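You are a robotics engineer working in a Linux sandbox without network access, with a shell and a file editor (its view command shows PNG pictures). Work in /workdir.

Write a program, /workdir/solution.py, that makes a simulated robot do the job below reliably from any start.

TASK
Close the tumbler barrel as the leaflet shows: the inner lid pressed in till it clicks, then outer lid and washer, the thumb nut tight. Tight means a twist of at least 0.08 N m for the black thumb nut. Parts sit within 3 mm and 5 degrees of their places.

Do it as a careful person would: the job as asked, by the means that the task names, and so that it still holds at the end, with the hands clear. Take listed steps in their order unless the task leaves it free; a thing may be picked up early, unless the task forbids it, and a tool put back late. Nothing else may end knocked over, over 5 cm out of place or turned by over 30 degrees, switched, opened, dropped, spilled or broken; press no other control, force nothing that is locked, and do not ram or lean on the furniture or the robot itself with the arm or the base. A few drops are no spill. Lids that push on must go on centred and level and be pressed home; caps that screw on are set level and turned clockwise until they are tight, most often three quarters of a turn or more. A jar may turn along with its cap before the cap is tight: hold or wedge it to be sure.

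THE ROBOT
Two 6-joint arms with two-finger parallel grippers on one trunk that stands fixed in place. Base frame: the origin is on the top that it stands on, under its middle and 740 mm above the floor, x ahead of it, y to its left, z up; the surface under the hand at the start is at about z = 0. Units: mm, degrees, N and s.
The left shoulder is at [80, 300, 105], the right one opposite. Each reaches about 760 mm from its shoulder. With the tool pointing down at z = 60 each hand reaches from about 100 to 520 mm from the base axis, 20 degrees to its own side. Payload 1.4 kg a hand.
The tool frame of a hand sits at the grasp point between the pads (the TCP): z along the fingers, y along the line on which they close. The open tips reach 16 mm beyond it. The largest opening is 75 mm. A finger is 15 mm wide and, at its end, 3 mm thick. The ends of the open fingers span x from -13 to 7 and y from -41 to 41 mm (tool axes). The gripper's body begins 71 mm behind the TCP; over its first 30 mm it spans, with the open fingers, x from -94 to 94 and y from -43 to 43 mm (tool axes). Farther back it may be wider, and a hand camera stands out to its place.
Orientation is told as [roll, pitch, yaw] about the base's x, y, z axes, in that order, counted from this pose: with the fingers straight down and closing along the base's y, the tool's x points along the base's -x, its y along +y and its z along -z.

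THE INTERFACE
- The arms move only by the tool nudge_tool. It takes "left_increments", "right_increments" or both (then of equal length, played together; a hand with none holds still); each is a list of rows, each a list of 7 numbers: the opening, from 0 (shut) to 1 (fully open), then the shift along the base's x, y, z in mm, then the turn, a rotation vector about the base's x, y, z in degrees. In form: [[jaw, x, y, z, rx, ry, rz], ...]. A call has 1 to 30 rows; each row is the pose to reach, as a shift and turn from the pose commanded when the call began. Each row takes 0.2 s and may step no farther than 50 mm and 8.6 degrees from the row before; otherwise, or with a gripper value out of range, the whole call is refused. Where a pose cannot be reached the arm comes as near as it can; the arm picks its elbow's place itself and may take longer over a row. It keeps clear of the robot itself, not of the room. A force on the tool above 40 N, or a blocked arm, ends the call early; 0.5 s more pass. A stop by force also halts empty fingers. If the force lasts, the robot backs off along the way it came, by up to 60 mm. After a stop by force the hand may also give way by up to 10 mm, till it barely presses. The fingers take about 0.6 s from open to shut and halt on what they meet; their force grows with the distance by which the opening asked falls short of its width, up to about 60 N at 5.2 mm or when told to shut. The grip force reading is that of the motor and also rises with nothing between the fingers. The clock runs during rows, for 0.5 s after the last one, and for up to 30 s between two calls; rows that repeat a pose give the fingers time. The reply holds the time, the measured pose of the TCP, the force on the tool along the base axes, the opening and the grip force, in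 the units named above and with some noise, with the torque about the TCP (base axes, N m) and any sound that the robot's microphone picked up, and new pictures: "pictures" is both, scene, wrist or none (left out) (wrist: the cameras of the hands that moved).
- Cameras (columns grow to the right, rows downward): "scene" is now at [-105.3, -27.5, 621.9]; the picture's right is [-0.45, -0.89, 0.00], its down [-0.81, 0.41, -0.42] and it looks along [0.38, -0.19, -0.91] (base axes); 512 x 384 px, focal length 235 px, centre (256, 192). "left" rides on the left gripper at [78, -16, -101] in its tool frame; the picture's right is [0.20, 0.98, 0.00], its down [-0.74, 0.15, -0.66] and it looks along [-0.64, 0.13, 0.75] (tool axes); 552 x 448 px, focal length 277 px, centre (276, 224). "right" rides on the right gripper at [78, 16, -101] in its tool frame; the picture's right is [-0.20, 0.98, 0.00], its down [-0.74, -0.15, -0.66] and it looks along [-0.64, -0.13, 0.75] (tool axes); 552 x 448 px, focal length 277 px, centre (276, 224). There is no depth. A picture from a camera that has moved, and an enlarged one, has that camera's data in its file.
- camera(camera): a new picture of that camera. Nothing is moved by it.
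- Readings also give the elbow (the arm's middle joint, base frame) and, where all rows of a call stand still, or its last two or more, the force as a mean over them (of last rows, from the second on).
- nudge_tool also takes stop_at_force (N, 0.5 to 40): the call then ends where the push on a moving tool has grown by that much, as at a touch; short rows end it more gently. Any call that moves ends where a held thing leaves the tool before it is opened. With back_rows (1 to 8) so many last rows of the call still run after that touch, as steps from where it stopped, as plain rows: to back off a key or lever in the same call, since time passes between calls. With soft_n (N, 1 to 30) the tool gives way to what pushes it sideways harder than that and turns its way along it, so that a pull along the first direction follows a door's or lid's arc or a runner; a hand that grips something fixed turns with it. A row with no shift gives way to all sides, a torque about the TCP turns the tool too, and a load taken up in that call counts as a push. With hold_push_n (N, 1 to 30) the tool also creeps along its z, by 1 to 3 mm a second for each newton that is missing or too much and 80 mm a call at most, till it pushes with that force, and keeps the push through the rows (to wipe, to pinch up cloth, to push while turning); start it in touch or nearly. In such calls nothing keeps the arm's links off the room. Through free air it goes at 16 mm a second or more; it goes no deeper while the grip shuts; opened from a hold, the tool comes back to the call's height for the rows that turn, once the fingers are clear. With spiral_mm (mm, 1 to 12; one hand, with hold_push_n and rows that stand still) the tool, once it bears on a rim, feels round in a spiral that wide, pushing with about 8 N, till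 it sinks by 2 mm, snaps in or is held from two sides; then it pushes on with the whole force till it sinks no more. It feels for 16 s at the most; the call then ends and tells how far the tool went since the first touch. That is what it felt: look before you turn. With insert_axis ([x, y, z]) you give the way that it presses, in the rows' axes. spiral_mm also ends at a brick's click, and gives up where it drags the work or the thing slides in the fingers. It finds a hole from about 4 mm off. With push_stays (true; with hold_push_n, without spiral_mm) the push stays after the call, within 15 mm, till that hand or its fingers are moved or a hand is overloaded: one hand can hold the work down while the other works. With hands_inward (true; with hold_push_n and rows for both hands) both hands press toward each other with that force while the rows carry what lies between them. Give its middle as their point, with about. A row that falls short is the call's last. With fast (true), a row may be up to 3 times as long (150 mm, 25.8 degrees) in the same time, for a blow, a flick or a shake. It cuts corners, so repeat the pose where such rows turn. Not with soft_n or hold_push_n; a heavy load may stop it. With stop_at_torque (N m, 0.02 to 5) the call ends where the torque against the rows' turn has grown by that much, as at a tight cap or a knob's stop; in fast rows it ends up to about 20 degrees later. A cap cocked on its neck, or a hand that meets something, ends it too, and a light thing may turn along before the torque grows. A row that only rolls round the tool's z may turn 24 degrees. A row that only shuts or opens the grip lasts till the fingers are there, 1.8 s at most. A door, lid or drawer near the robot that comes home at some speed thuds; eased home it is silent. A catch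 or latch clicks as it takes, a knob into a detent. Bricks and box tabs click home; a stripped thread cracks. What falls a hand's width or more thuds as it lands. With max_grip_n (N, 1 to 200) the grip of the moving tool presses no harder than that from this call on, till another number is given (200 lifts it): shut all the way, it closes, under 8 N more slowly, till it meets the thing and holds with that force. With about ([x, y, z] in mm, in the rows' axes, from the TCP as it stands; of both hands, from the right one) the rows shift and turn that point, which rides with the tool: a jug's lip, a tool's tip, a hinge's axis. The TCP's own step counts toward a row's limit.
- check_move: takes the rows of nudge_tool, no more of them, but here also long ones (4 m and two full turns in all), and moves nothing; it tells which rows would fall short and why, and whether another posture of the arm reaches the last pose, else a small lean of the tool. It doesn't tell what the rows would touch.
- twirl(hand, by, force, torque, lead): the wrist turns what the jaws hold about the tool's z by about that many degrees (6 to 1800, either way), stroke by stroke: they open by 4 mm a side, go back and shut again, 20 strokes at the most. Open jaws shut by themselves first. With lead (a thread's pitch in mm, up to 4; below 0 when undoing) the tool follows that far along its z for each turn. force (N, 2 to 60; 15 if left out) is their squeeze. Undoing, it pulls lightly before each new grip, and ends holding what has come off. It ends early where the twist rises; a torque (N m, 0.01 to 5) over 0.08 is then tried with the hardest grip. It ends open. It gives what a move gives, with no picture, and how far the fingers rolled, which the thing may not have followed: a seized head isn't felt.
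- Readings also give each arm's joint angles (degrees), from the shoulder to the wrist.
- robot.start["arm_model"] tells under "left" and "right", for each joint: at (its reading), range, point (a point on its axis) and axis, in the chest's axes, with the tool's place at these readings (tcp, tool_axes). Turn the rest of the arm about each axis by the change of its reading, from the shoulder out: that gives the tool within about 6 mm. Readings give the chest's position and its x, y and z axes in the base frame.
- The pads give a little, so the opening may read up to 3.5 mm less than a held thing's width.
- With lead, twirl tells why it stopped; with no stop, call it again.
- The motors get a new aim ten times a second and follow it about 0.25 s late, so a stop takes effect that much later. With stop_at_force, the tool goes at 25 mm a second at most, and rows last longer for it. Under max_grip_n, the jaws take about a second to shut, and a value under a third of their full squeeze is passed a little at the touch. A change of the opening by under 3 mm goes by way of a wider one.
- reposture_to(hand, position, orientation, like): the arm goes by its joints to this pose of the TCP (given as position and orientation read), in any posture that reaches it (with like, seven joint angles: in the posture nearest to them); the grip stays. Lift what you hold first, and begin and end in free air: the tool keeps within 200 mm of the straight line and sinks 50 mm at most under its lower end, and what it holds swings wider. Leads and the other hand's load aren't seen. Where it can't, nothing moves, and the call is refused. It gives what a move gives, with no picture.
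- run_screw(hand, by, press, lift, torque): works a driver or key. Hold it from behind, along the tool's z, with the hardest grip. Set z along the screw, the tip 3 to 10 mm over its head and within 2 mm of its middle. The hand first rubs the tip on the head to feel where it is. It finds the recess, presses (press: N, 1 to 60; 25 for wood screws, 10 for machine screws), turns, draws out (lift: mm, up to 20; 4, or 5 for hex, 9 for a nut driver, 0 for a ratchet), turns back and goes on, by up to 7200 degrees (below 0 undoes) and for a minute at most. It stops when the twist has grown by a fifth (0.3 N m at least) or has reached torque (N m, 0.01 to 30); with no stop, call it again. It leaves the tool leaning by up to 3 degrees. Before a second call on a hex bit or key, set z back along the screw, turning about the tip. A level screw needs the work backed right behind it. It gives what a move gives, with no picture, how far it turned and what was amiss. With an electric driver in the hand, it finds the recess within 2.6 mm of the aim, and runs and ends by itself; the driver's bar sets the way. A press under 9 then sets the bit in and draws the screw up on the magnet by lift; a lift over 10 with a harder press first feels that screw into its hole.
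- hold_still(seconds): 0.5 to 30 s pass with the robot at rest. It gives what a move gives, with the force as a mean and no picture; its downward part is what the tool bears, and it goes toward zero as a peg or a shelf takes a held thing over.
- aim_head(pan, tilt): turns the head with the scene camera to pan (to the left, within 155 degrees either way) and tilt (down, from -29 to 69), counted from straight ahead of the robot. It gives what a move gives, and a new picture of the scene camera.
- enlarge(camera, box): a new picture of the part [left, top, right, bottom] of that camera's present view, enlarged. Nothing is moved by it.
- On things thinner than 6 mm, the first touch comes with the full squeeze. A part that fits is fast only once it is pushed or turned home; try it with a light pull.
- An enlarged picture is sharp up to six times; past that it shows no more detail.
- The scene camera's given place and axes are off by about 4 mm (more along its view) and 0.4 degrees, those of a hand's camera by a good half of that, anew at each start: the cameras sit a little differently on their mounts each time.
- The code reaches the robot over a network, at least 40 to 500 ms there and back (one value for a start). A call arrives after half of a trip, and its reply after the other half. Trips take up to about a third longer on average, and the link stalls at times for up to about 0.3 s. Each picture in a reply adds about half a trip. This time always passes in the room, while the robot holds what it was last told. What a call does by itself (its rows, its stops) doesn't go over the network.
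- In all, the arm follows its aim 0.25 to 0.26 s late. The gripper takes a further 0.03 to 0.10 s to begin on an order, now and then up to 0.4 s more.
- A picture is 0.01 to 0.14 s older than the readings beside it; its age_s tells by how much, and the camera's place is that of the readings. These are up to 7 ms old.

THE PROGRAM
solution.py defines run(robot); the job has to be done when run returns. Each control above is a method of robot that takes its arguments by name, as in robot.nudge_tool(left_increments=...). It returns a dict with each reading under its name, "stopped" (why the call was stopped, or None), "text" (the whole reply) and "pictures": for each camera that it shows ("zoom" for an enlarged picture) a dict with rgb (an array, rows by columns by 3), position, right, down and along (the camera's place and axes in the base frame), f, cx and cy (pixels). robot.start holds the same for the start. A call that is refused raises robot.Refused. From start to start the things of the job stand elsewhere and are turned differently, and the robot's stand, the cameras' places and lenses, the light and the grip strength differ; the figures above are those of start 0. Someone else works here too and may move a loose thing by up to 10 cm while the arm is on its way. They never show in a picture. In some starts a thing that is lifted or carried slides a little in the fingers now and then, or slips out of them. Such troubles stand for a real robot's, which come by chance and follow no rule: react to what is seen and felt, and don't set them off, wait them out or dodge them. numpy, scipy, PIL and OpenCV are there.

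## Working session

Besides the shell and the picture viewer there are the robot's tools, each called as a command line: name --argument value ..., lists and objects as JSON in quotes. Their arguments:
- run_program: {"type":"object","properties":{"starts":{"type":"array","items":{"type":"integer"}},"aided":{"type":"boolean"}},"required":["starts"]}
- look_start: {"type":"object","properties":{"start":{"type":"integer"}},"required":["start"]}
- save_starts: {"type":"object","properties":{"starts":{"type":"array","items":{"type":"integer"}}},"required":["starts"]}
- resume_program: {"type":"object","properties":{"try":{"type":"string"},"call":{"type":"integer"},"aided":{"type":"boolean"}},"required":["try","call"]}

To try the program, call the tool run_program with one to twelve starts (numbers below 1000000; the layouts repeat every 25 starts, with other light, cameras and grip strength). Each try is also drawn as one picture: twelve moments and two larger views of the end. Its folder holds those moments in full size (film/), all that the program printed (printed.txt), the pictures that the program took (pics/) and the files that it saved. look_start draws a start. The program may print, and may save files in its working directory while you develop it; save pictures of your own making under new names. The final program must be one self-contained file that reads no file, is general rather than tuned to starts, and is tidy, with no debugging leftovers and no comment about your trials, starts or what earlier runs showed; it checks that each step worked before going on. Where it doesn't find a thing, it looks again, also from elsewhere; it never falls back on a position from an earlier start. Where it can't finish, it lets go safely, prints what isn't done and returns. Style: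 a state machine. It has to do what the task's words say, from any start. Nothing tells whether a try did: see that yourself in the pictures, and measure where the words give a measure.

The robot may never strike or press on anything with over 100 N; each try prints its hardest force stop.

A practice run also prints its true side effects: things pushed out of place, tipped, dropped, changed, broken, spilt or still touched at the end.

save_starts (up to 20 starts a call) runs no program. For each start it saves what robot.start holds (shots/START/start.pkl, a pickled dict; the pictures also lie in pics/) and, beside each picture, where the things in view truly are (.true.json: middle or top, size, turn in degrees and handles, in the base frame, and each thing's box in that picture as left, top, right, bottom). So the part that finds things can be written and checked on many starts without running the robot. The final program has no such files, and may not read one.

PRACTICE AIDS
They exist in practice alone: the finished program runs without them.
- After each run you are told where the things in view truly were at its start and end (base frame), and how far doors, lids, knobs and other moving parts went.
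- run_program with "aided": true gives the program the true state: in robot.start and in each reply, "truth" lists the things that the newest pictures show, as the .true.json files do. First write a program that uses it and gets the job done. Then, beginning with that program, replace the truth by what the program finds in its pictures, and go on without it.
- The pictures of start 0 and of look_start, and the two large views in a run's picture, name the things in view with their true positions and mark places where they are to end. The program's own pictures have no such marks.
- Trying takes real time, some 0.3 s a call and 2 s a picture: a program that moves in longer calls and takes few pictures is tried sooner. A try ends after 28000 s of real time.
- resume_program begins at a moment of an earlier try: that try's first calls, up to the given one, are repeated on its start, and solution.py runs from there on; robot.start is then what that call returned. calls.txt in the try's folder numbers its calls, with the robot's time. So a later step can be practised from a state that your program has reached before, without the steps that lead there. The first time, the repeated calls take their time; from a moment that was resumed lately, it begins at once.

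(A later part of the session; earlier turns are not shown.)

```bash
cd /workdir; cut -c1-160 runs/017_start54/log.txt | grep -v "^\[[0-9]*\] {" | head -120
```

```text
[1] == recover OUTER left t=182
[3] == search_barrel OUTER left t=185
[6]  look 0 WITH_INNER foot [ -8.87 -10.37 143.57] off [-1.53 -0.42  0.41] tilt 0.4 sup 0.95 seen 1.00 at [176.54 220.68  -0.28]
[7]  look 1 WITH_OUTER foot [ -9.01 -10.38 144.56] off [-1.67 -0.43  1.4 ] tilt 0.4 sup 0.49 seen 0.99 at [176.57 220.5   -1.27]
[8]  look 2 OUTER foot [-16.53  -5.   106.94] off [-6.5  -1.37 37.88] tilt 10.6 sup 0.40 seen 0.93 at [176.43 213.27  36.79]
[9]  look 3 OUTER foot [-13.39  -6.61  66.47] off [-2.99 -4.98 20.32] tilt 17.2 sup 0.28 seen 0.96 at [172.71 218.45  76.91]
[10]  look 4 OUTER foot [-42.64   0.92 138.21] off [-32.48   3.85  77.12] tilt 0.4 sup 0.78 seen 1.00 at [176.46 185.33   6.57]
[10] == survey OUTER left t=189
[18]  look 5 OUTER foot [215.26  92.42 -22.49] off [ 23.2    8.57 -31.93] tilt 60.5 sup 0.75 seen 1.00 at [215.26  92.42 -22.49]
[18] == choose UPTURNED left t=203
[18] tilt 0 aside None err [ 0.07  0.44  0.33  0.12 -1.8  -1.2  -1.2   0.07  6.49 -2.59]
[18] == pick UPTURNED right t=182
[21]  look 6 UPTURNED foot [-2.53 45.89 64.57] off [-1.87  1.28  2.04] tilt 0.5 sup 0.72 seen 0.94 at [193.72  86.87  -2.04]
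[23]  look 7 UPTURNED foot [ 0.51 44.38 42.11] off [ 0.41 -0.18 -0.43] tilt 0.2 sup 0.69 seen 0.92 at [193.74  85.15   0.18]
[35] lowered, left 0.3 tcp [231.97  64.14  28.23] roll -3 F [0.3 0.8 1.1] M [-0.05  0.01 -0.04] w 22.7
[40]  look 8 UPTURNED foot [-2.99 43.88 31.01] off [-3.64  0.12  2.44] tilt 1.5 sup 0.68 seen 0.85 at [194.87  88.77  32.08]
[40] == turn_over UPTURNED right t=236
[40] TROUBLE there is no room to turn the outer lid over
[40] == recover UPTURNED right t=236
[40] == set_aside UPTURNED right t=236
[42]  look 9 UPTURNED foot [-3.07 43.87 31.2 ] off [-0.08 -0.02  0.19] tilt 0.2 sup 0.65 seen 0.86 at [194.33  86.91  36.87]
[50] lowered, left 6.5 tcp [232.78  65.84  30.09] roll 2 F [0.6 1.9 2.6] M [-0.03  0.11 -0.02] w 1.3
[54] == choose UPTURNED right t=252
[54] tilt 0 aside None err [ 0.06  0.61  0.39  0.33 -1.55 -0.98 -1.1   0.62  6.88 -0.83]
[54] == pick UPTURNED right t=252
[57]  look 10 UPTURNED foot [ 0.46 43.54 65.43] off [ 0.93 -0.36 -0.08] tilt 0.2 sup 0.71 seen 0.94 at [194.24  84.7    0.09]
[59]  look 11 UPTURNED foot [ 0.45 43.6  43.58] off [ 0.25 -0.76 -0.23] tilt 0.3 sup 0.68 seen 0.92 at [194.82  84.75   0.13]
[64] lowered, left -1.3 tcp [235.46  66.88  26.77] roll 3 F [-0.9 -0.2  2.3] M [-0.06 -0.02 -0.03] w 22.3
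[68]  look 12 UPTURNED foot [-1.63 43.73 31.13] off [-1.43 -0.73  4.3 ] tilt 1.1 sup 0.65 seen 0.87 at [195.64  87.    30.59]
[68] == turn_over UPTURNED right t=266
[68] TROUBLE there is no room to turn the outer lid over
[68] == recover UPTURNED right t=266
[68] == set_aside UPTURNED right t=266
[70]  look 13 UPTURNED foot [-1.59 43.71 31.15] off [ 0.03 -0.02  0.02] tilt 0.1 sup 0.66 seen 0.87 at [194.95  85.88  35.71]
[78] lowered, left 6.5 tcp [235.63  67.01  29.71] roll 3 F [1.7 2.5 2.5] M [-0.06  0.02 -0.04] w 0.7
[82] == choose UPTURNED right t=282
[82] tilt 0 aside None err [ 0.08  0.6   0.41  0.3  -1.64 -1.03 -1.17  0.52  6.85 -0.78]
[82] == pick UPTURNED right t=282
[85]  look 14 UPTURNED foot [-2.98 43.37 63.83] off [ 0.08 -1.06  0.2 ] tilt 0.2 sup 0.71 seen 0.93 at [196.52  84.88  -0.21]
[88]  look 15 UPTURNED foot [-0.1  43.48 42.46] off [1.49 0.35 0.19] tilt 0.4 sup 0.68 seen 0.92 at [195.29  84.27  -0.09]
[92] lowered, left -0.0 tcp [236.04  68.51  27.79] roll 3 F [0.5 1.5 0.5] M [-0.03  0.04  0.02] w 22.7
[96]  look 16 UPTURNED foot [ 1.03 43.58 31.92] off [-0.18 -0.1   3.93] tilt 0.6 sup 0.69 seen 0.88 at [195.71  83.86  28.58]
[96] == turn_over UPTURNED right t=296
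[96] TROUBLE there is no room to turn the outer lid over
[96] == recover UPTURNED right t=296
[96] == set_aside UPTURNED right t=296
[98]  look 17 UPTURNED foot [ 0.66 43.73 32.57] off [-0.37  0.15  0.65] tilt 0.5 sup 0.68 seen 0.88 at [195.4   85.12  30.43]
[108] lowered, left 6.6 tcp [234.13  64.76  31.  ] roll -3 F [0.7 1.6 2.8] M [-0.05  0.07 -0.03] w 0.6
[113] == choose UPTURNED right t=315
[113] tilt 0 aside None err [ 0.08  0.51  0.33  0.44 -1.64 -0.99 -1.14  0.27  7.02 -0.83]
[113] == pick UPTURNED right t=315
[116]  look 18 UPTURNED foot [ 1.23 45.37 66.31] off [ 0.68  0.67 -0.11] tilt 0.0 sup 0.71 seen 0.94 at [194.68  85.86   0.1 ]
[118]  look 19 UPTURNED foot [-0.59 44.33 43.55] off [0.42 0.39 0.23] tilt 0.2 sup 0.69 seen 0.92 at [194.22  85.88  -0.07]
[122] lowered, left -0.7 tcp [235.01  68.94  27.27] roll 3 F [1.  1.1 1.3] M [-0.09  0.03 -0.01] w 22.6
[126]  look 20 UPTURNED foot [-0.68 44.34 30.27] off [-1.34  0.23  2.9 ] tilt 2.8 sup 0.64 seen 0.87 at [195.42  87.48  30.69]
[126] == turn_over UPTURNED right t=328
[126] TROUBLE there is no room to turn the outer lid over
[126] == recover UPTURNED right t=328
[126] == set_aside UPTURNED right t=328
[128]  look 21 UPTURNED foot [-0.79 44.25 30.71] off [-0.11 -0.09  0.44] tilt 0.2 sup 0.70 seen 0.87 at [190.96  86.1   30.65]
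[138] lowered, left 5.2 tcp [223.93  54.38  29.16] roll -20 F [3.1 4.7 4.5] M [-0.03  0.06  0.  ] w 1.7
[142] == choose UPTURNED right t=346
[142] tilt 0 aside None err [ 0.07  0.46  0.31  0.47 -1.62 -0.98 -1.14  0.23  7.04 -0.91]
[142] == pick UPTURNED right t=346
[145]  look 22 UPTURNED foot [ 1.71 51.91 67.97] off [ 0.41  5.8  -0.25] tilt 0.2 sup 0.67 seen 0.97 at [189.4   88.15   0.27]
[147]  look 23 UPTURNED foot [-1.42 45.05 43.26] off [0.29 0.39 0.04] tilt 0.2 sup 0.67 seen 0.92 at [188.99  88.28   0.08]
[157] lowered, left 0.1 tcp [229.62  71.16  28.2 ] roll 2 F [1.1 1.8 0.6] M [-0.01  0.01 -0.03] w 22.7
[161]  look 24 UPTURNED foot [ 3.3  40.79 22.29] off [ 2.21 -3.44 -5.74] tilt 7.0 sup 0.12 seen 0.86 at [191.7   85.73  41.02]
[162]  look 25 UPTURNED foot [-0.42 42.78 27.61] off [-1.55 -1.46 -6.42] tilt 4.9 sup 0.12 seen 0.87 at [191.43  89.97  35.73]
[163]  look 26 UPTURNED foot [18.5  16.93 29.95] off [ 17.42 -27.3    1.92] tilt 15.9 sup 0.27 seen 0.84 at [207.31  62.17  33.25]
[163] TROUBLE the outer lid is not in the hand as it should be
[163] == recover UPTURNED right t=366
[163] == set_aside UPTURNED right t=366
[164] STOP stopped in row 1 (right hand): the held thing left the tool; the commanded pose is now the measured one
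[164] TROUBLE the right arm was stopped on its way: stopped in row 1 (right hand): the held thing left the tool; the commanded pose is now the measured one
[164] == recover UPTURNED right t=372
[164] == set_aside UPTURNED right t=372
[166]  look 27 UPTURNED foot [ 5.79 44.   20.27] off [ 4.71 -0.23 -7.77] tilt 5.7 sup 0.12 seen 0.88 at [187.23  84.82  40.41]
[167]  look 28 UPTURNED foot [-4.6  46.48 32.32] off [-5.72  2.25 -1.72] tilt 2.6 sup 0.11 seen 0.94 at [189.26  95.4   28.45]
[168]  look 29 UPTURNED foot [36.71 43.55 16.25] off [ 35.63  -0.68 -11.78] tilt 38.9 sup 0.23 seen 0.75 at [175.01  56.37  44.16]
[178] lowered, left 3.8 tcp [229.5   70.92  24.01] roll 2 F [1.1 3.1 4. ] M [-0.09  0.03 -0.03] w 0.0
[182] == choose UPTURNED right t=393
[182] tilt 0 aside None err [ 0.07  0.4   0.28  0.54 -1.6  -0.95 -1.12  0.12  7.12 -0.99]
[182] == pick UPTURNED right t=393
[185]  look 30 UPTURNED foot [ 0.3  39.02 65.61] off [ 0.36 -4.75 -0.12] tilt 0.2 sup 0.72 seen 0.94 at [192.37  85.52   0.12]
[188]  look 31 UPTURNED foot [-0.09 42.02 42.61] off [-0.32 -1.69 -0.04] tilt 0.2 sup 0.65 seen 0.92 at [194.35  85.33   0.07]
[198] lowered, left -1.2 tcp [234.38  67.12  26.95] roll 2 F [1.3 2.5 1.2] M [-0.02  0.05  0.03] w 22.0
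[201] STOP stopped in row 2 (right hand): the held thing left the tool; the commanded pose is now the measured one
[201] TROUBLE the right arm was stopped: stopped in row 2 (right hand): the held thing left the tool; the commanded pose is now the measured one
[201] == recover UPTURNED right t=413
[201] == set_aside UPTURNED right t=413
[203]  look 32 UPTURNED foot [-3.23 42.65 21.93] off [-2.73 -1.59 -4.92] tilt 3.7 sup 0.12 seen 0.85 at [196.91  87.33  36.13]
[204]  look 33 UPTURNED foot [-4.13 49.58 28.49] off [-3.64  5.33 -4.36] tilt 6.8 sup 0.10 seen 1.00 at [190.96  90.98  29.57]
[205]  look 34 UPTURNED foot [-4.33 33.53 32.92] off [ -3.83 -10.71   6.06] tilt 37.0 sup 0.23 seen 0.90 at [205.7   84.66  25.14]
[213] lowered, left 4.4 tcp [234.66  66.78  23.37] roll 2 F [1.8 1.5 1.7] M [-0.11  0.02  0.  ] w 0.0
[217] == choose UPTURNED right t=432
[217] tilt 0 aside None err [ 0.09  0.41  0.38  0.43 -1.64 -0.97 -1.15  0.18  7.12 -0.97]
[217] == pick UPTURNED right t=432
[220]  look 35 UPTURNED foot [ 6.58 40.32 63.91] off [ 6.2  -3.01 -0.09] tilt 0.2 sup 0.71 seen 0.95 at [194.45  78.13   0.07]
[222]  look 36 UPTURNED foot [-1.88 42.53 40.25] off [-0.46 -1.77 -0.74] tilt 0.2 sup 0.68 seen 0.92 at [196.53  77.62   0.54]
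[227] lowered, left -1.7 tcp [236.92  59.65  26.52] roll 3 F [-0.3  0.5  0.7] M [-0.03  0.03 -0.01] w 22.0
[232]  look 37 UPTURNED foot [-0.53 44.26 30.4 ] off [-0.71 -0.39  4.21] tilt 1.5 sup 0.66 seen 0.86 at [197.76  78.47  32.03]
[232] == turn_over UPTURNED right t=447
[232] TROUBLE there is no room to turn the outer lid over
[232] == recover UPTURNED right t=447
[232] == set_aside UPTURNED right t=447
[234]  look 38 UPTURNED foot [-0.64 44.27 30.67] off [-0.11  0.    0.27] tilt 0.2 sup 0.67 seen 0.86 at [198.12  76.79  30.38]
[244] lowered, left 6.1 tcp [235.92  59.16  30.13] roll 2 F [1.7 3.4 3.2] M [-0.06  0.03  0.  ] w 2.0
[248] == choose UPTURNED right t=465
[248] tilt 0 aside None err [ 0.12  0.35  0.48  0.4  -1.67 -0.86 -1.1   0.09  7.36 -1.01]
[248] == pick UPTURNED right t=465
[251]  look 39 UPTURNED foot [-1.44 43.69 60.91] off [ 0.19 -0.52 -1.17] tilt 0.4 sup 0.70 seen 0.93 at [197.23  76.59  -0.18]
[253]  look 40 UPTURNED foot [ 0.45 42.24 42.3 ] off [-0.02  0.72 -1.3 ] tilt 0.4 sup 0.70 seen 0.92 at [196.37  77.16   0.95]
[261] lowered, left -0.6 tcp [235.22  54.78  27.75] roll -2 F [0.4 1.8 1.5] M [-0.01 -0.01  0.04] w 22.0
[264] STOP stopped in row 2 (right hand): the held thing left the tool; the commanded pose is now the measured one
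[264] TROUBLE the right arm was stopped: stopped in row 2 (right hand): the held thing left the tool; the commanded pose is now the measured one
[264] == give_up UPTURNED right t=487
[266]  look 41 UPTURNED foot [-2.34 50.33 26.35] off [-2.61  5.73 -0.84] tilt 2.5 sup 0.11 seen 0.99 at [193.51  82.06  30.4 ]
[267]  look 42 UPTURNED foot [ 5.34 40.39 32.93] off [ 5.07 -4.24 -0.27] tilt 7.4 sup 0.10 seen 0.86 at [198.27  70.38  23.91]
[268]  look 43 UPTURNED foot [-1.16 34.68 33.84] off [-1.43 -9.92  6.65] tilt 26.0 sup 0.23 seen 0.90 at [206.47  73.14  23.  ]
```

View /workdir/runs/017_start54/film.png

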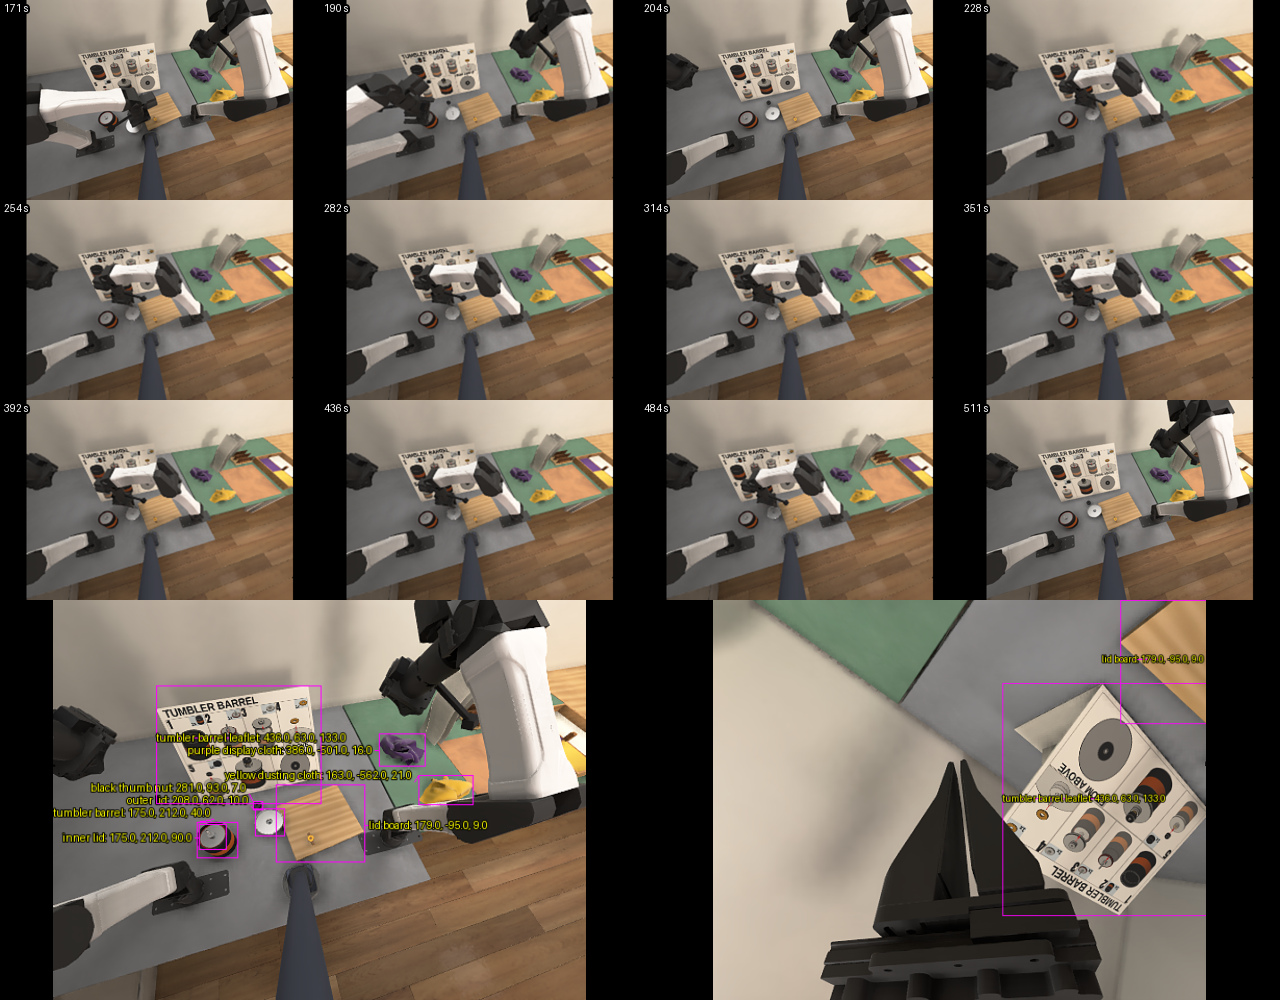

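```bash
cd /workdir && wc -l src/*.py && cat src/i_job.py
```

```text
   47 src/a_head.py
  314 src/b_vision.py
   48 src/c_shapes.py
   67 src/d_kin.py
  113 src/e_scene.py
  181 src/f_room.py
  273 src/g_arm.py
  311 src/h_hand.py
  515 src/i_job.py
 1869 total


# ---------------------------------------------------------------- the job

STEPS = {INNER: "the inner lid pressed in", OUTER: "the outer lid put on", WASHER: "the washer put on",
         NUT: "the thumb nut tightened"}
HOVER = {INNER: 100.0, OUTER: 124.0, WASHER: 128.0, NUT: 126.0}     # of the part's foot, for the last look
TRIES = ((0, 0), (2, 0), (-2, 0), (0, 2), (0, -2))                  # where to feel for the way in, tool x and y
HEAD_POSES = ((-15, 60), (-40, 52), (10, 66))
TILTS = (0, 8, 14, -12, 20, -20, 28, 36)
MOST_TROUBLES, MOST_TRIES = 10, 25      # in one step
TIGHT, NIP = 0.14, 8.0                  # N m, and the degrees by which the nut is turned beyond that
NUT_PUSH, NUT_GRIP = 8.0, 20.0


class Job:
    """A state machine. Each state is a method that does one step, checks it, and gives the next state."""

    def __init__(self, robot):
        self.robot, self.room = robot, Room()
        self.hands = [Hand(robot, side, self.room) for side in ARM_AXIS]
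        self.hand = self.hands[1]
        self.todo = list(STEPS)
        self.tilt, self.yaw, self.line = 0, 0.0, None
        self.origin = self.aside = None         # where the held part came from, and where it is to be set down
        self.astray = False                     # the part has left the hand, and may be on the barrel
        self.tight = False
        self.troubles = self.tries = 0

    @property
    def part(self):
        if self.hand.load is not None:
            return self.hand.load[0]
        return UPTURNED if self.todo[0] is OUTER and UPTURNED in self.room.parts else self.todo[0]

    def seat(self):
        barrel = self.room.parts[self.room.barrel]
        return Sighting(barrel.at(SEAT[self.part]), barrel.axis)

    def run(self, state):
        while state is not None:
            try:
                state = state()
            except Exception as trouble:            # whatever it is, the arms must be brought to a safe end
                print(f"Trouble: {trouble}")
                self.troubles += 1
                state = (self.recover if self.troubles < MOST_TROUBLES else
                         self.give_up if self.troubles < MOST_TROUBLES + 3 else None)
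        print("Not done: " + ", ".join(STEPS[part] for part in self.todo) if self.todo else "The barrel is closed.")

    # -- finding things

    def head_views(self, pan, tilt):
        """The head camera's whole picture, and a sharp one of the work area."""
        whole = self.robot.aim_head(pan=pan, tilt=tilt)["pictures"]["scene"]
        view = View(whole)
        pixels = np.clip(view.project(grid([-70, 300, 660], [-550, 340], [0])), 0, view.size)
        tile = np.ceil((np.ptp(pixels, axis=0) / view.size).max() * view.size[0] / 8) * np.array([4, 3])
        corner = np.clip(np.rint((pixels.min(0) + pixels.max(0)) / 2 - tile), 0, view.size - 2 * tile)
        boxes = [[int(x) for x in (*(corner + tile * k), *(corner + tile * (k + 1)))] for k in grid([0, 1], [0, 1])]
        return view, stitch(whole, [self.robot.enlarge(camera="scene", box=box)["pictures"]["zoom"] for box in boxes])

    def hide_robot(self, view):
        self.room.block_fixtures(view)
        for hand in self.hands:
            view.block(balls=np.column_stack(hand.balls(hand.joints)))
        return view

    def missing(self):
        """What has yet to be found, the large things first."""
        wanted = [self.room.barrel] + [part for part in (INNER, OUTER, NUT, WASHER) if part in self.todo]
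        return [shape for shape in wanted if not self.room.knows(shape)]

    def spot_parts(self, view, shapes, closer):
        """Finds the parts in a picture of the table. `closer` gives a second opinion on a doubtful one."""
        room = self.room

        def best_sighting(shape):
            for pose in [p for p in candidates(view, shape, room.hints(shape)) if room.could_lie(shape, p)][:3]:
                if pose.support < 0.72 or pose.seen < 0.8:
                    pose = closer(shape, pose)
                pose = room.rested(shape, pose, view.pos)
                if pose.support * min(pose.seen / 0.7, 1) > GOOD_FIT and room.could_lie(shape, pose):
                    return pose
            return Sighting([0, 0, 0])

        for wanted in shapes:
            for shape in set(room.parts) - room.stale:
                view.block(np.concatenate([circle(room.parts[shape], r + 2, z) for r, top in shape.bulk for z in (0, top)]))
            forms = (OUTER, UPTURNED) if wanted is OUTER and self.troubles else (wanted,)
            shape, pose = max(((form, best_sighting(form)) for form in forms), key=lambda found: found[1].support)
            if pose.support:
                room.put(shape, pose, 3.0)

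    def look_round(self, shapes):
        """Looks for parts in the whole picture of the hand's camera."""
        view = self.hand.overview()
        self.room.block_fixtures(view)
        self.spot_parts(view, shapes, lambda shape, pose: self.hand.find(shape, pose, 10))

    def survey(self):
        """With both arms drawn back, the head looks for what is missing."""
        room = self.room
        if room.leaflet is None:
            reply = self.robot.aim_head(pan=20 - 10 * self.troubles, tilt=55) if self.troubles else self.robot.start
            room.leaflet = find_leaflet(View(reply["pictures"]["scene"]))
        if room.leaflet is None:
            raise Trouble("the leaflet is not seen")
        for hand in self.hands:
            hand.park()

        def closer(shape, pose):
            box = whole.box(pose.at(shape.shoulder / 2), shape.radius + 35)
            if box is None:
                return pose
            close = self.hide_robot(View(self.robot.enlarge(camera="scene", box=box)["pictures"]["zoom"]))
            return locate(close, shape, pose, 25, lean_doubt(shape), 8)

        for pan, tilt in HEAD_POSES:
            whole, view = self.head_views(pan, tilt)
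            self.hide_robot(view)
            if room.board is None:
                room.board = find_board(view)
            self.spot_parts(view, self.missing(), closer)
            if not self.missing() and room.board is not None:
                break
        if room.board is None:
            raise Trouble("the board is not seen")
        return self.proceed(self.sweep)

    def proceed(self, search):
        """The next state; `search` if the barrel or the next part has to be found first."""
        if not self.room.knows(self.room.barrel):
            return search
        return self.search_barrel if self.astray else self.choose if self.room.knows(self.todo[0]) else search

    def sweep(self):
        """What the head does not see, the hands' cameras look for all over the table."""
        for hand in sorted(self.hands, key=lambda hand: hand is not self.hand):
            self.use(hand)
            for x, y in grid([40, 230, 420], [-450, -280, -110, 60, 230]):
                joints = hand.viewpoint(OUTER, Sighting([x, y, 0]), lowest=120)
                if joints is not None:
                    hand.travel(joints, exact=False)
                    self.look_round(self.missing())
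                    if self.proceed(None):
                        return self.proceed(None)
        raise Trouble(f"the {self.missing()[0].name} is nowhere to be seen")

    def search_barrel(self):
        """Looks whether a part that has left the fingers lies on the barrel."""
        hand, room, shape = self.hand, self.room, self.todo[0]
        hand.set_opening(FULL_OPENING)
        barrel = room.parts[room.barrel]
        joints = hand.viewpoint(room.barrel, barrel, unlike=[hand.joints], lowest=60)
        if joints is not None:
            hand.travel(joints)
            seen = max((hand.find(form, barrel, 15) for form in (room.barrel, AFTER[shape])), key=lambda pose: pose.support)
            if seen.support > GOOD_FIT:
                barrel = room.update(room.barrel, seen)
            for height, spread in ((SEAT[shape], 6), (ENTRY[shape], 8), (82, 45)):
                pose = hand.find(shape, Sighting(barrel.at(height)), spread, 20)
                if pose.support > GOOD_FIT and pose.seen > 0.55 and room.on_barrel(pose):
                    room.put(shape, pose)
                    self.astray = False
                    return self.next_part if self.sits(pose) else self.choose
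            if seen.support < FAIR_FIT:
                hand.miss(room.barrel)
        self.astray = False
        return self.proceed(self.survey)

    # -- bringing a part to the barrel

    def use(self, hand):
        if hand is not self.hand:
            self.hand.park()
            self.hand = hand

    def hold_for(self, pose, tilt):
        return nominal_hold(self.part, tilt, flat=not self.room.on_rib(pose))

    def take_merit(self, hand, pose, tilt):
        ignore = (self.room.barrel,) if self.room.on_barrel(pose) else ()
        return hand.best_yaw(self.part, self.hold_for(pose, tilt), pose, [0, self.part.grip.rise], ignore)

    def fit_merits(self, hand, held):
        """The merit of each yaw for putting the part on the barrel, and for turning it if it is the nut."""
        shape, seat, ignore = self.part, self.seat(), (self.room.barrel,)
        merits = hand.rate_stances(shape, held, seat, YAWS, [0, HOVER[shape] - SEAT[shape]], ignore)
        if shape is NUT:
            turning = hand.rate_stances(shape, nominal_hold(shape), seat, YAWS, [0, 6], ignore)
            merits = np.min([merits] + [np.roll(turning, k) for k in range(-4, 5)], 0)
        return merits

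    def choose(self):
        """Chooses the hand and its lean. A part that no hand can both take and fit is first set aside."""
        shape, pose = self.part, self.room.parts[self.part]
        self.tries += 1
        if self.tries > MOST_TRIES:
            return self.give_up

        def merit(hand, tilt, stance_merit):
            return stance_merit + 5 * hand.ready - 0.55 * abs(tilt)

        takes = {(hand, tilt): merit(hand, tilt, self.take_merit(hand, pose, tilt)[1]) for hand in self.hands for tilt in TILTS}
        fits = {(hand, tilt): merit(hand, tilt, 0 if shape is UPTURNED else self.fit_merits(hand, self.hold_for(pose, tilt)).max())
                for hand, tilt in takes if abs(tilt) <= shape.grip.lean}
        direct, taker, fitter = max(fits, key=lambda way: takes[way] + fits[way]), max(takes, key=takes.get), max(fits, key=fits.get)
        if not np.isfinite(takes[taker] + fits[fitter]):
            self.room.forget(shape)
            raise Trouble(f"the {shape.name} cannot be brought to the barrel")
        self.aside = None
        if takes[direct] + fits[direct] < takes[taker] + fits[fitter] - 35:
            self.aside = self.spot_for(taker[0], self.hold_for(pose, taker[1]), fitter[0])
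        if self.aside is None and not np.isfinite(takes[direct] + fits[direct]):
            raise Trouble(f"there is no place to set the {shape.name} down")
        hand, self.tilt = direct if self.aside is None else taker
        self.use(hand)
        if not hand.ready:
            hand.get_bearings()
            return self.choose
        return self.pick

    def spot_for(self, hand, held, taker):
        """A free place where one hand can set the part down and the other, or the same, take it upright; or None."""
        def merit(spot):
            return (hand.best_yaw(self.part, held, spot, [0, 35])[1] + self.take_merit(taker, spot, 0)[1] + spot.foot[2]
                    + 0.5 * min(self.room.to_things(spot.foot, (self.part,)) - self.part.radius, 40)
                    - 0.02 * norm(spot.foot - self.room.parts[self.room.barrel].foot))

        spots = [Sighting(spot) for spot in self.room.free_spots(self.part)
                 if 120 < norm(spot - ARM_AXIS[taker.side]) < 480 and 120 < norm(spot - ARM_AXIS[hand.side]) < 540]
        spot = max(spots[::len(spots) // 60 + 1], key=merit, default=None)
        return spot if spot is not None and np.isfinite(merit(spot)) else None

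    def pick(self):
        hand, room, shape = self.hand, self.room, self.part
        hand.set_opening(shape.grip.width + PLAY)
        pose = room.parts[shape]
        hold, (yaw, _) = self.hold_for(pose, self.tilt), self.take_merit(hand, pose, self.tilt)
        axes, tcp = stance(hold, pose, yaw)
        hand.travel(hand.joints_for(axes, tcp + pose.axis * shape.grip.rise))
        for height, spread in ((14, 15), (4, 4)):
            before, pose = pose, hand.sight(shape, spread)
            if pose is None:
                hand.miss(shape)
            if norm(pose.foot - before.foot) > 12 or angle(pose.axis, before.axis) > 8:
                return self.choose
            axes, tcp = stance(hold, pose, yaw)
            hand.move(axes, tcp + pose.axis * height, 0.25 * height)
        if hand.lower(axes, tcp, pose.axis) > 4.5:
            raise Trouble(f"the fingers do not get down beside the {shape.name}")
        hand.ease()
        held = pose.within(*hand.pose())
        if not hand.grip(shape):
            raise Trouble(f"the fingers missed the {shape.name}")
        hand.load, self.origin = (shape, held), None if room.on_barrel(pose) else pose
        del room.parts[shape]
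        if shape is NUT and self.is_in(pose):
            return self.screw
        hand.rise(35 if self.origin else max(STUD_TOP + 10 - pose.foot[2], 20))
        held = hand.check_load()
        if shape is UPTURNED:
            return self.turn_over
        if shape is not WASHER and (hold.foot - held.foot) @ held.axis > 4.5:
            raise Trouble(f"the {shape.name} hangs by the very fingertips")
        return self.set_aside if self.aside else self.carry

    def set_aside(self):
        """Sets the part down where that is planned, else where it came from, else on any free place."""
        hand, shape = self.hand, self.part
        spot, self.aside = self.aside or self.origin or self.spot_for(hand, hand.load[1], hand), None
        yaw, merit = hand.best_yaw(shape, hand.load[1], spot, [0, 30]) if spot else (0, -np.inf)
        if not np.isfinite(merit):
            self.origin = None
            raise Trouble(f"there is no place to set the {shape.name} down")
        hand.travel(hand.joints_for(*stance(hand.load[1], Sighting(spot.at(30), spot.axis), yaw)))
        hand.measure_load()
        axes, tcp = stance(hand.load[1], spot, yaw)
        hand.move(axes, tcp + spot.axis * 10, 1 if shape is WASHER else 2)
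        hand.lower(axes, tcp - spot.axis * 8, spot.axis)
        self.room.put(shape, hand.release())
        hand.rise(shape.grip.rise)
        return self.proceed(self.survey)

    def turn_over(self):
        """Stands the upturned lid on its rim, and draws the rim's top back till the lid falls right side up."""
        hand, width = self.hand, 2 * UPTURNED.radius

        def on_edge(drawn=0.0):
            """The place where the lid will lie, in the frame of a tool that has been drawn back."""
            held = hand.load[1]
            down = unit(np.cross(held.axis, np.cross(held.foot, held.axis)))
            return Sighting(held.at(UPTURNED.shoulder + width / 2 - drawn) + down * width / 2, -down)

        def merits(spot):
            return np.min([hand.rate_stances(UPTURNED, on_edge(drawn), spot, YAWS, [-10, 25]) for drawn in (0, 110)], 0)

        spots = sorted(self.room.free_spots(UPTURNED), key=lambda spot: norm(spot - hand.pose()[1]))
        spots = [Sighting(spot) for spot in spots if 200 < norm(spot - ARM_AXIS[hand.side]) < 620]
        spot = max(spots[::len(spots) // 80 + 1], default=None,
                   key=lambda s: merits(s).max() + min(self.room.to_things(s.foot), width) - 0.03 * norm(s.foot - hand.pose()[1]))
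        if spot is None or not np.isfinite(merits(spot).max()):
            raise Trouble("there is no room to turn the outer lid over")
        yaw = YAWS[merits(spot).argmax()]
        hand.travel(hand.joints_for(*stance(on_edge(), Sighting(spot.at(30)), yaw)))
        hand.check_load()
        axes, tcp = stance(on_edge(), spot, yaw)
        hand.move(axes, tcp + UP * 15, 2)
        hand.lower(axes, tcp - UP * 15, UP)
        tcp, back = hand.pose()[1], axes @ hand.load[1].axis
        hand.grip(UPTURNED, 4)
        for lean in np.radians([8, 16, 24, 30]):
            hand.push(-UP * 4, (axes, tcp + back * width * np.sin(lean)))
        hand.load = None
        hand.set_opening(25.0)
        hand.move(axes, tcp + back * 110 - UP * 10, 10)
        return self.survey

    def carry(self):
        """Takes the part to where the barrel is seen beside it, and then over the barrel."""
        hand, room, shape = self.hand, self.room, self.part
        for look_first in (True, False):
            held = hand.load[1]
            merits = self.fit_merits(hand, held)
            if not np.isfinite(merits.max()):
                raise Trouble(f"the {shape.name} cannot be fitted as it is held")
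            self.yaw, seat = YAWS[merits.argmax()], self.seat()
            axes, tcp = stance(held, Sighting(seat.at(HOVER[shape] - SEAT[shape]), seat.axis), self.yaw)
            shy = np.cross(axes[:, 1], seat.axis) * (12 if shape in (WASHER, NUT) else 0)      # to leave the stud in view
            hover = hand.joints_for(axes, tcp + shy)
            if joint_room(hover) < -1:
                hover = hand.joints_for(axes, tcp)
            beside = hand.viewpoint(room.barrel, room.parts[room.barrel], near=hover) if look_first else None
            hand.travel(hover if beside is None else beside)
            hand.check_load()
            if beside is not None and hand.sight(room.barrel, 15) is None:
                hand.miss(room.barrel)
        return self.insert

    def aim(self):
        """The held part's seat, from a last look past it: at the stud's tip where that shows, else at the barrel."""
        hand, shape, stack = self.hand, self.part, self.room.barrel
        barrel = self.room.parts[stack]
        small = shape in (WASHER, NUT)
        pose = hand.find(stack, barrel, 3, *((2, 10) if small else (0.1, 0.1)))
        if pose.support < 0.4 or norm(pose.at(80) - barrel.at(80)) > 8:
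            hand.miss(stack)
        top = pose.at(80) + barrel.axis * (STUD_TOP - 80)
        if small:
            tip = hand.find(STUD_TIP, Sighting(top, barrel.axis), 2.5, 0.1, 0.01)
            top = tip.foot if tip.support > GOOD_FIT else top
        return Sighting(top - barrel.axis * (STUD_TOP - SEAT[shape]), barrel.axis)

    def insert(self):
        """Lowers the part into the barrel or over the stud. If it meets an edge, it feels about for the way in."""
        hand, shape = self.hand, self.part
        seat, entry = self.aim(), ENTRY[shape] - SEAT[shape]
        up = seat.axis
        for aside in TRIES:
            axes, tcp = stance(hand.load[1], seat, self.yaw)
            tcp = tcp + axes[:, :2] @ aside
            if norm(np.cross(hand.pose()[1] - tcp, up)) > 6:
                hand.move(axes, tcp + up * (HOVER[shape] - SEAT[shape] - 3), 2)
            hand.move(axes, tcp + up * (entry + 4), 0.5)
            hand.lower(axes, tcp + up * (entry - 8), up)
            if hand.sink(axes, tcp, up, 9 if shape is INNER else 5.5) > entry - 5 and shape is not INNER:
                tcp = hand.rub(axes, tcp, up, 4.5)
                hand.sink(axes, tcp, up, 5.5)
            self.line = axes, tcp
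            if shape is INNER and self.room.clicked:
                return self.let_go
            left = (hand.check_load().moved(*hand.pose()).foot - seat.foot) @ up
            if left < entry - 5:
                return self.press if shape is INNER else self.screw if shape is NUT else self.let_go
            hand.ease()
            hand.rise(entry + 5 - left, up)
        raise Trouble(f"the {shape.name} does not go in")

    def snap_in(self):
        """Presses ever harder on the inner lid, or on its stud, till it clicks."""
        for force in range(11, 36, 3):
            if not self.room.clicked:
                self.hand.push(-self.seat().axis * force, self.line)
        if not self.room.clicked:
            raise Trouble("the inner lid does not click")

    def press(self):
        self.snap_in()
        return self.let_go

    def let_go(self):
        self.astray = True
        if self.hand.load is not None:
            self.hand.release()
        self.hand.rise(142 - self.hand.pose()[1][2])
        return self.inspect

    def is_in(self, pose):
        """Whether the part is in the barrel's mouth or over the stud."""
        seat = self.seat()
        off = pose.foot - seat.foot
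        return norm(np.cross(off, seat.axis)) < 3.5 and off @ seat.axis < ENTRY[self.part] - SEAT[self.part] - 5

    def sits(self, pose):
        """Whether the part is where it belongs, and as fast as it should be."""
        seat = self.seat()
        return (pose.support > GOOD_FIT and self.is_in(pose) and abs((pose.foot - seat.foot) @ seat.axis) < 3
                and angle(pose.axis, seat.axis) < (12 if self.part is WASHER else 4)
                and {INNER: self.room.clicked, NUT: self.room.clicked and self.tight}.get(self.part, True))

    def inspect(self):
        hand, room, shape = self.hand, self.room, self.part
        barrel = hand.find(AFTER[shape], room.parts[room.barrel], 6)
        if barrel.support > GOOD_FIT:
            room.update(room.barrel, barrel)
        if not self.sits(hand.find(shape, self.seat(), 5)):
            raise Trouble(f"the {shape.name} does not sit where it belongs")
        return self.next_part

    def next_part(self):
        shape = self.todo.pop(0)
        self.room.parts.pop(shape, None)
        self.room.rebuild(AFTER[shape])
        self.astray, self.troubles, self.tries = False, 0, 0
        return self.proceed(self.survey) if self.todo else self.finish

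    # -- the nut

    def screw(self):
        """Turns the nut clockwise, stroke by stroke and pressing on it, till it resists twice in a row."""
        hand, hold, up = self.hand, nominal_hold(NUT), self.seat().axis
        self.astray, self.tight, resisted = True, False, False
        nut = Sighting(hand.release().foot, up)
        yaw = yaw_of(hold, nut, hand.pose()[0])
        hand.move(*stance(hold, nut, yaw), 3)
        for _ in range(40):
            first, last = free_arc(hand.rate_stances(NUT, hold, nut, YAWS, [0, 3], (self.room.barrel,)), yaw)
            if resisted:
                first = min(first, max(yaw, last + 50))
                last = max(last, first - 50)
            hand.wheel(hold, nut, yaw, first)
            seen = hand.find(NUT, nut, 3, 1, 3)
            nut = Sighting(seen.at(9) - up * 9 if seen.support > GOOD_FIT else nut.foot, up)
            self.line = stance(hold, nut, first)
            hand.move(*self.line, 0.6)
            if not hand.grip(NUT, NUT_GRIP):
                raise Trouble("the fingers missed the nut")
            if not self.room.clicked:
                hand.grip(NUT)
                self.snap_in()
            hand.push(-up * NUT_PUSH, self.line)
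            stopped = hand.wheel(hold, nut, first, last, 2.0 if resisted else 8.0, NUT_PUSH, stop_at_torque=TIGHT)
            yaw, again, resisted = yaw_of(hold, nut, hand.pose()[0]), resisted, "torque" in (stopped or "")
            self.tight = again and resisted and abs(wrap(first - yaw)) < 25 and self.room.clicked
            if self.tight:
                hand.grip(NUT)
                hand.wheel(hold, nut, yaw, yaw - NIP, 2.0, 1.5 * NUT_PUSH)
            hand.ease()
            hand.set_opening(NUT.grip.width + 12)
            if self.tight:
                return self.let_go
        raise Trouble("the nut does not get tight")

    # -- endings

    def finish(self):
        for hand in self.hands:
            hand.park()

    def recover(self):
        """Gets the hand into free air. What it still holds is put back, to be taken anew."""
        hand, room = self.hand, self.room
        hand.ease()
        if hand.load is not None and (not hand.holds(self.part) or self.part is INNER and room.clicked):
            hand.load, self.astray = None, True
        if hand.load is None and hand.opening < 1:
            hand.set_opening(float(hand.read("grip_width")) + PLAY)
        if hand.clearance(hand.joints) < 15 or self.astray:
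            hand.rise(45)
        if hand.load is None:
            return self.proceed(self.survey) if room.board is not None else self.survey
        if room.barrel in room.stale:
            self.look_round([room.barrel])
        self.aside = None
        return self.set_aside

    def give_up(self):
        """Sets down what is in the hand, and draws the arms back."""
        hand = self.hand
        if self.troubles <= MOST_TROUBLES and self.recover() == self.set_aside:
            self.set_aside()
        if hand.load is not None:
            axes, tcp = hand.pose()
            hand.lower(axes, tcp * [1, 1, 0], UP, 5)
            hand.release()
            hand.rise(45)
        return self.finish


def free_arc(merits, yaw):
    """The ends of the run of workable yaws around the given one: the anticlockwise end first."""
    def end(way):
        steps = yaw + way * np.arange(0, 240, 6.0)
        good = merits[np.rint((wrap(steps) + 180) / 6).astype(int) % len(merits)] > 15
        return steps[max(np.r_[good, False].argmin() - 1, 0)]

    first, last = end(1), end(-1)
    spare = max(first - last - 180, 0) / 2
    return first - spare, last + spare


def run(robot):
    job = Job(robot)
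    job.run(job.survey)
```

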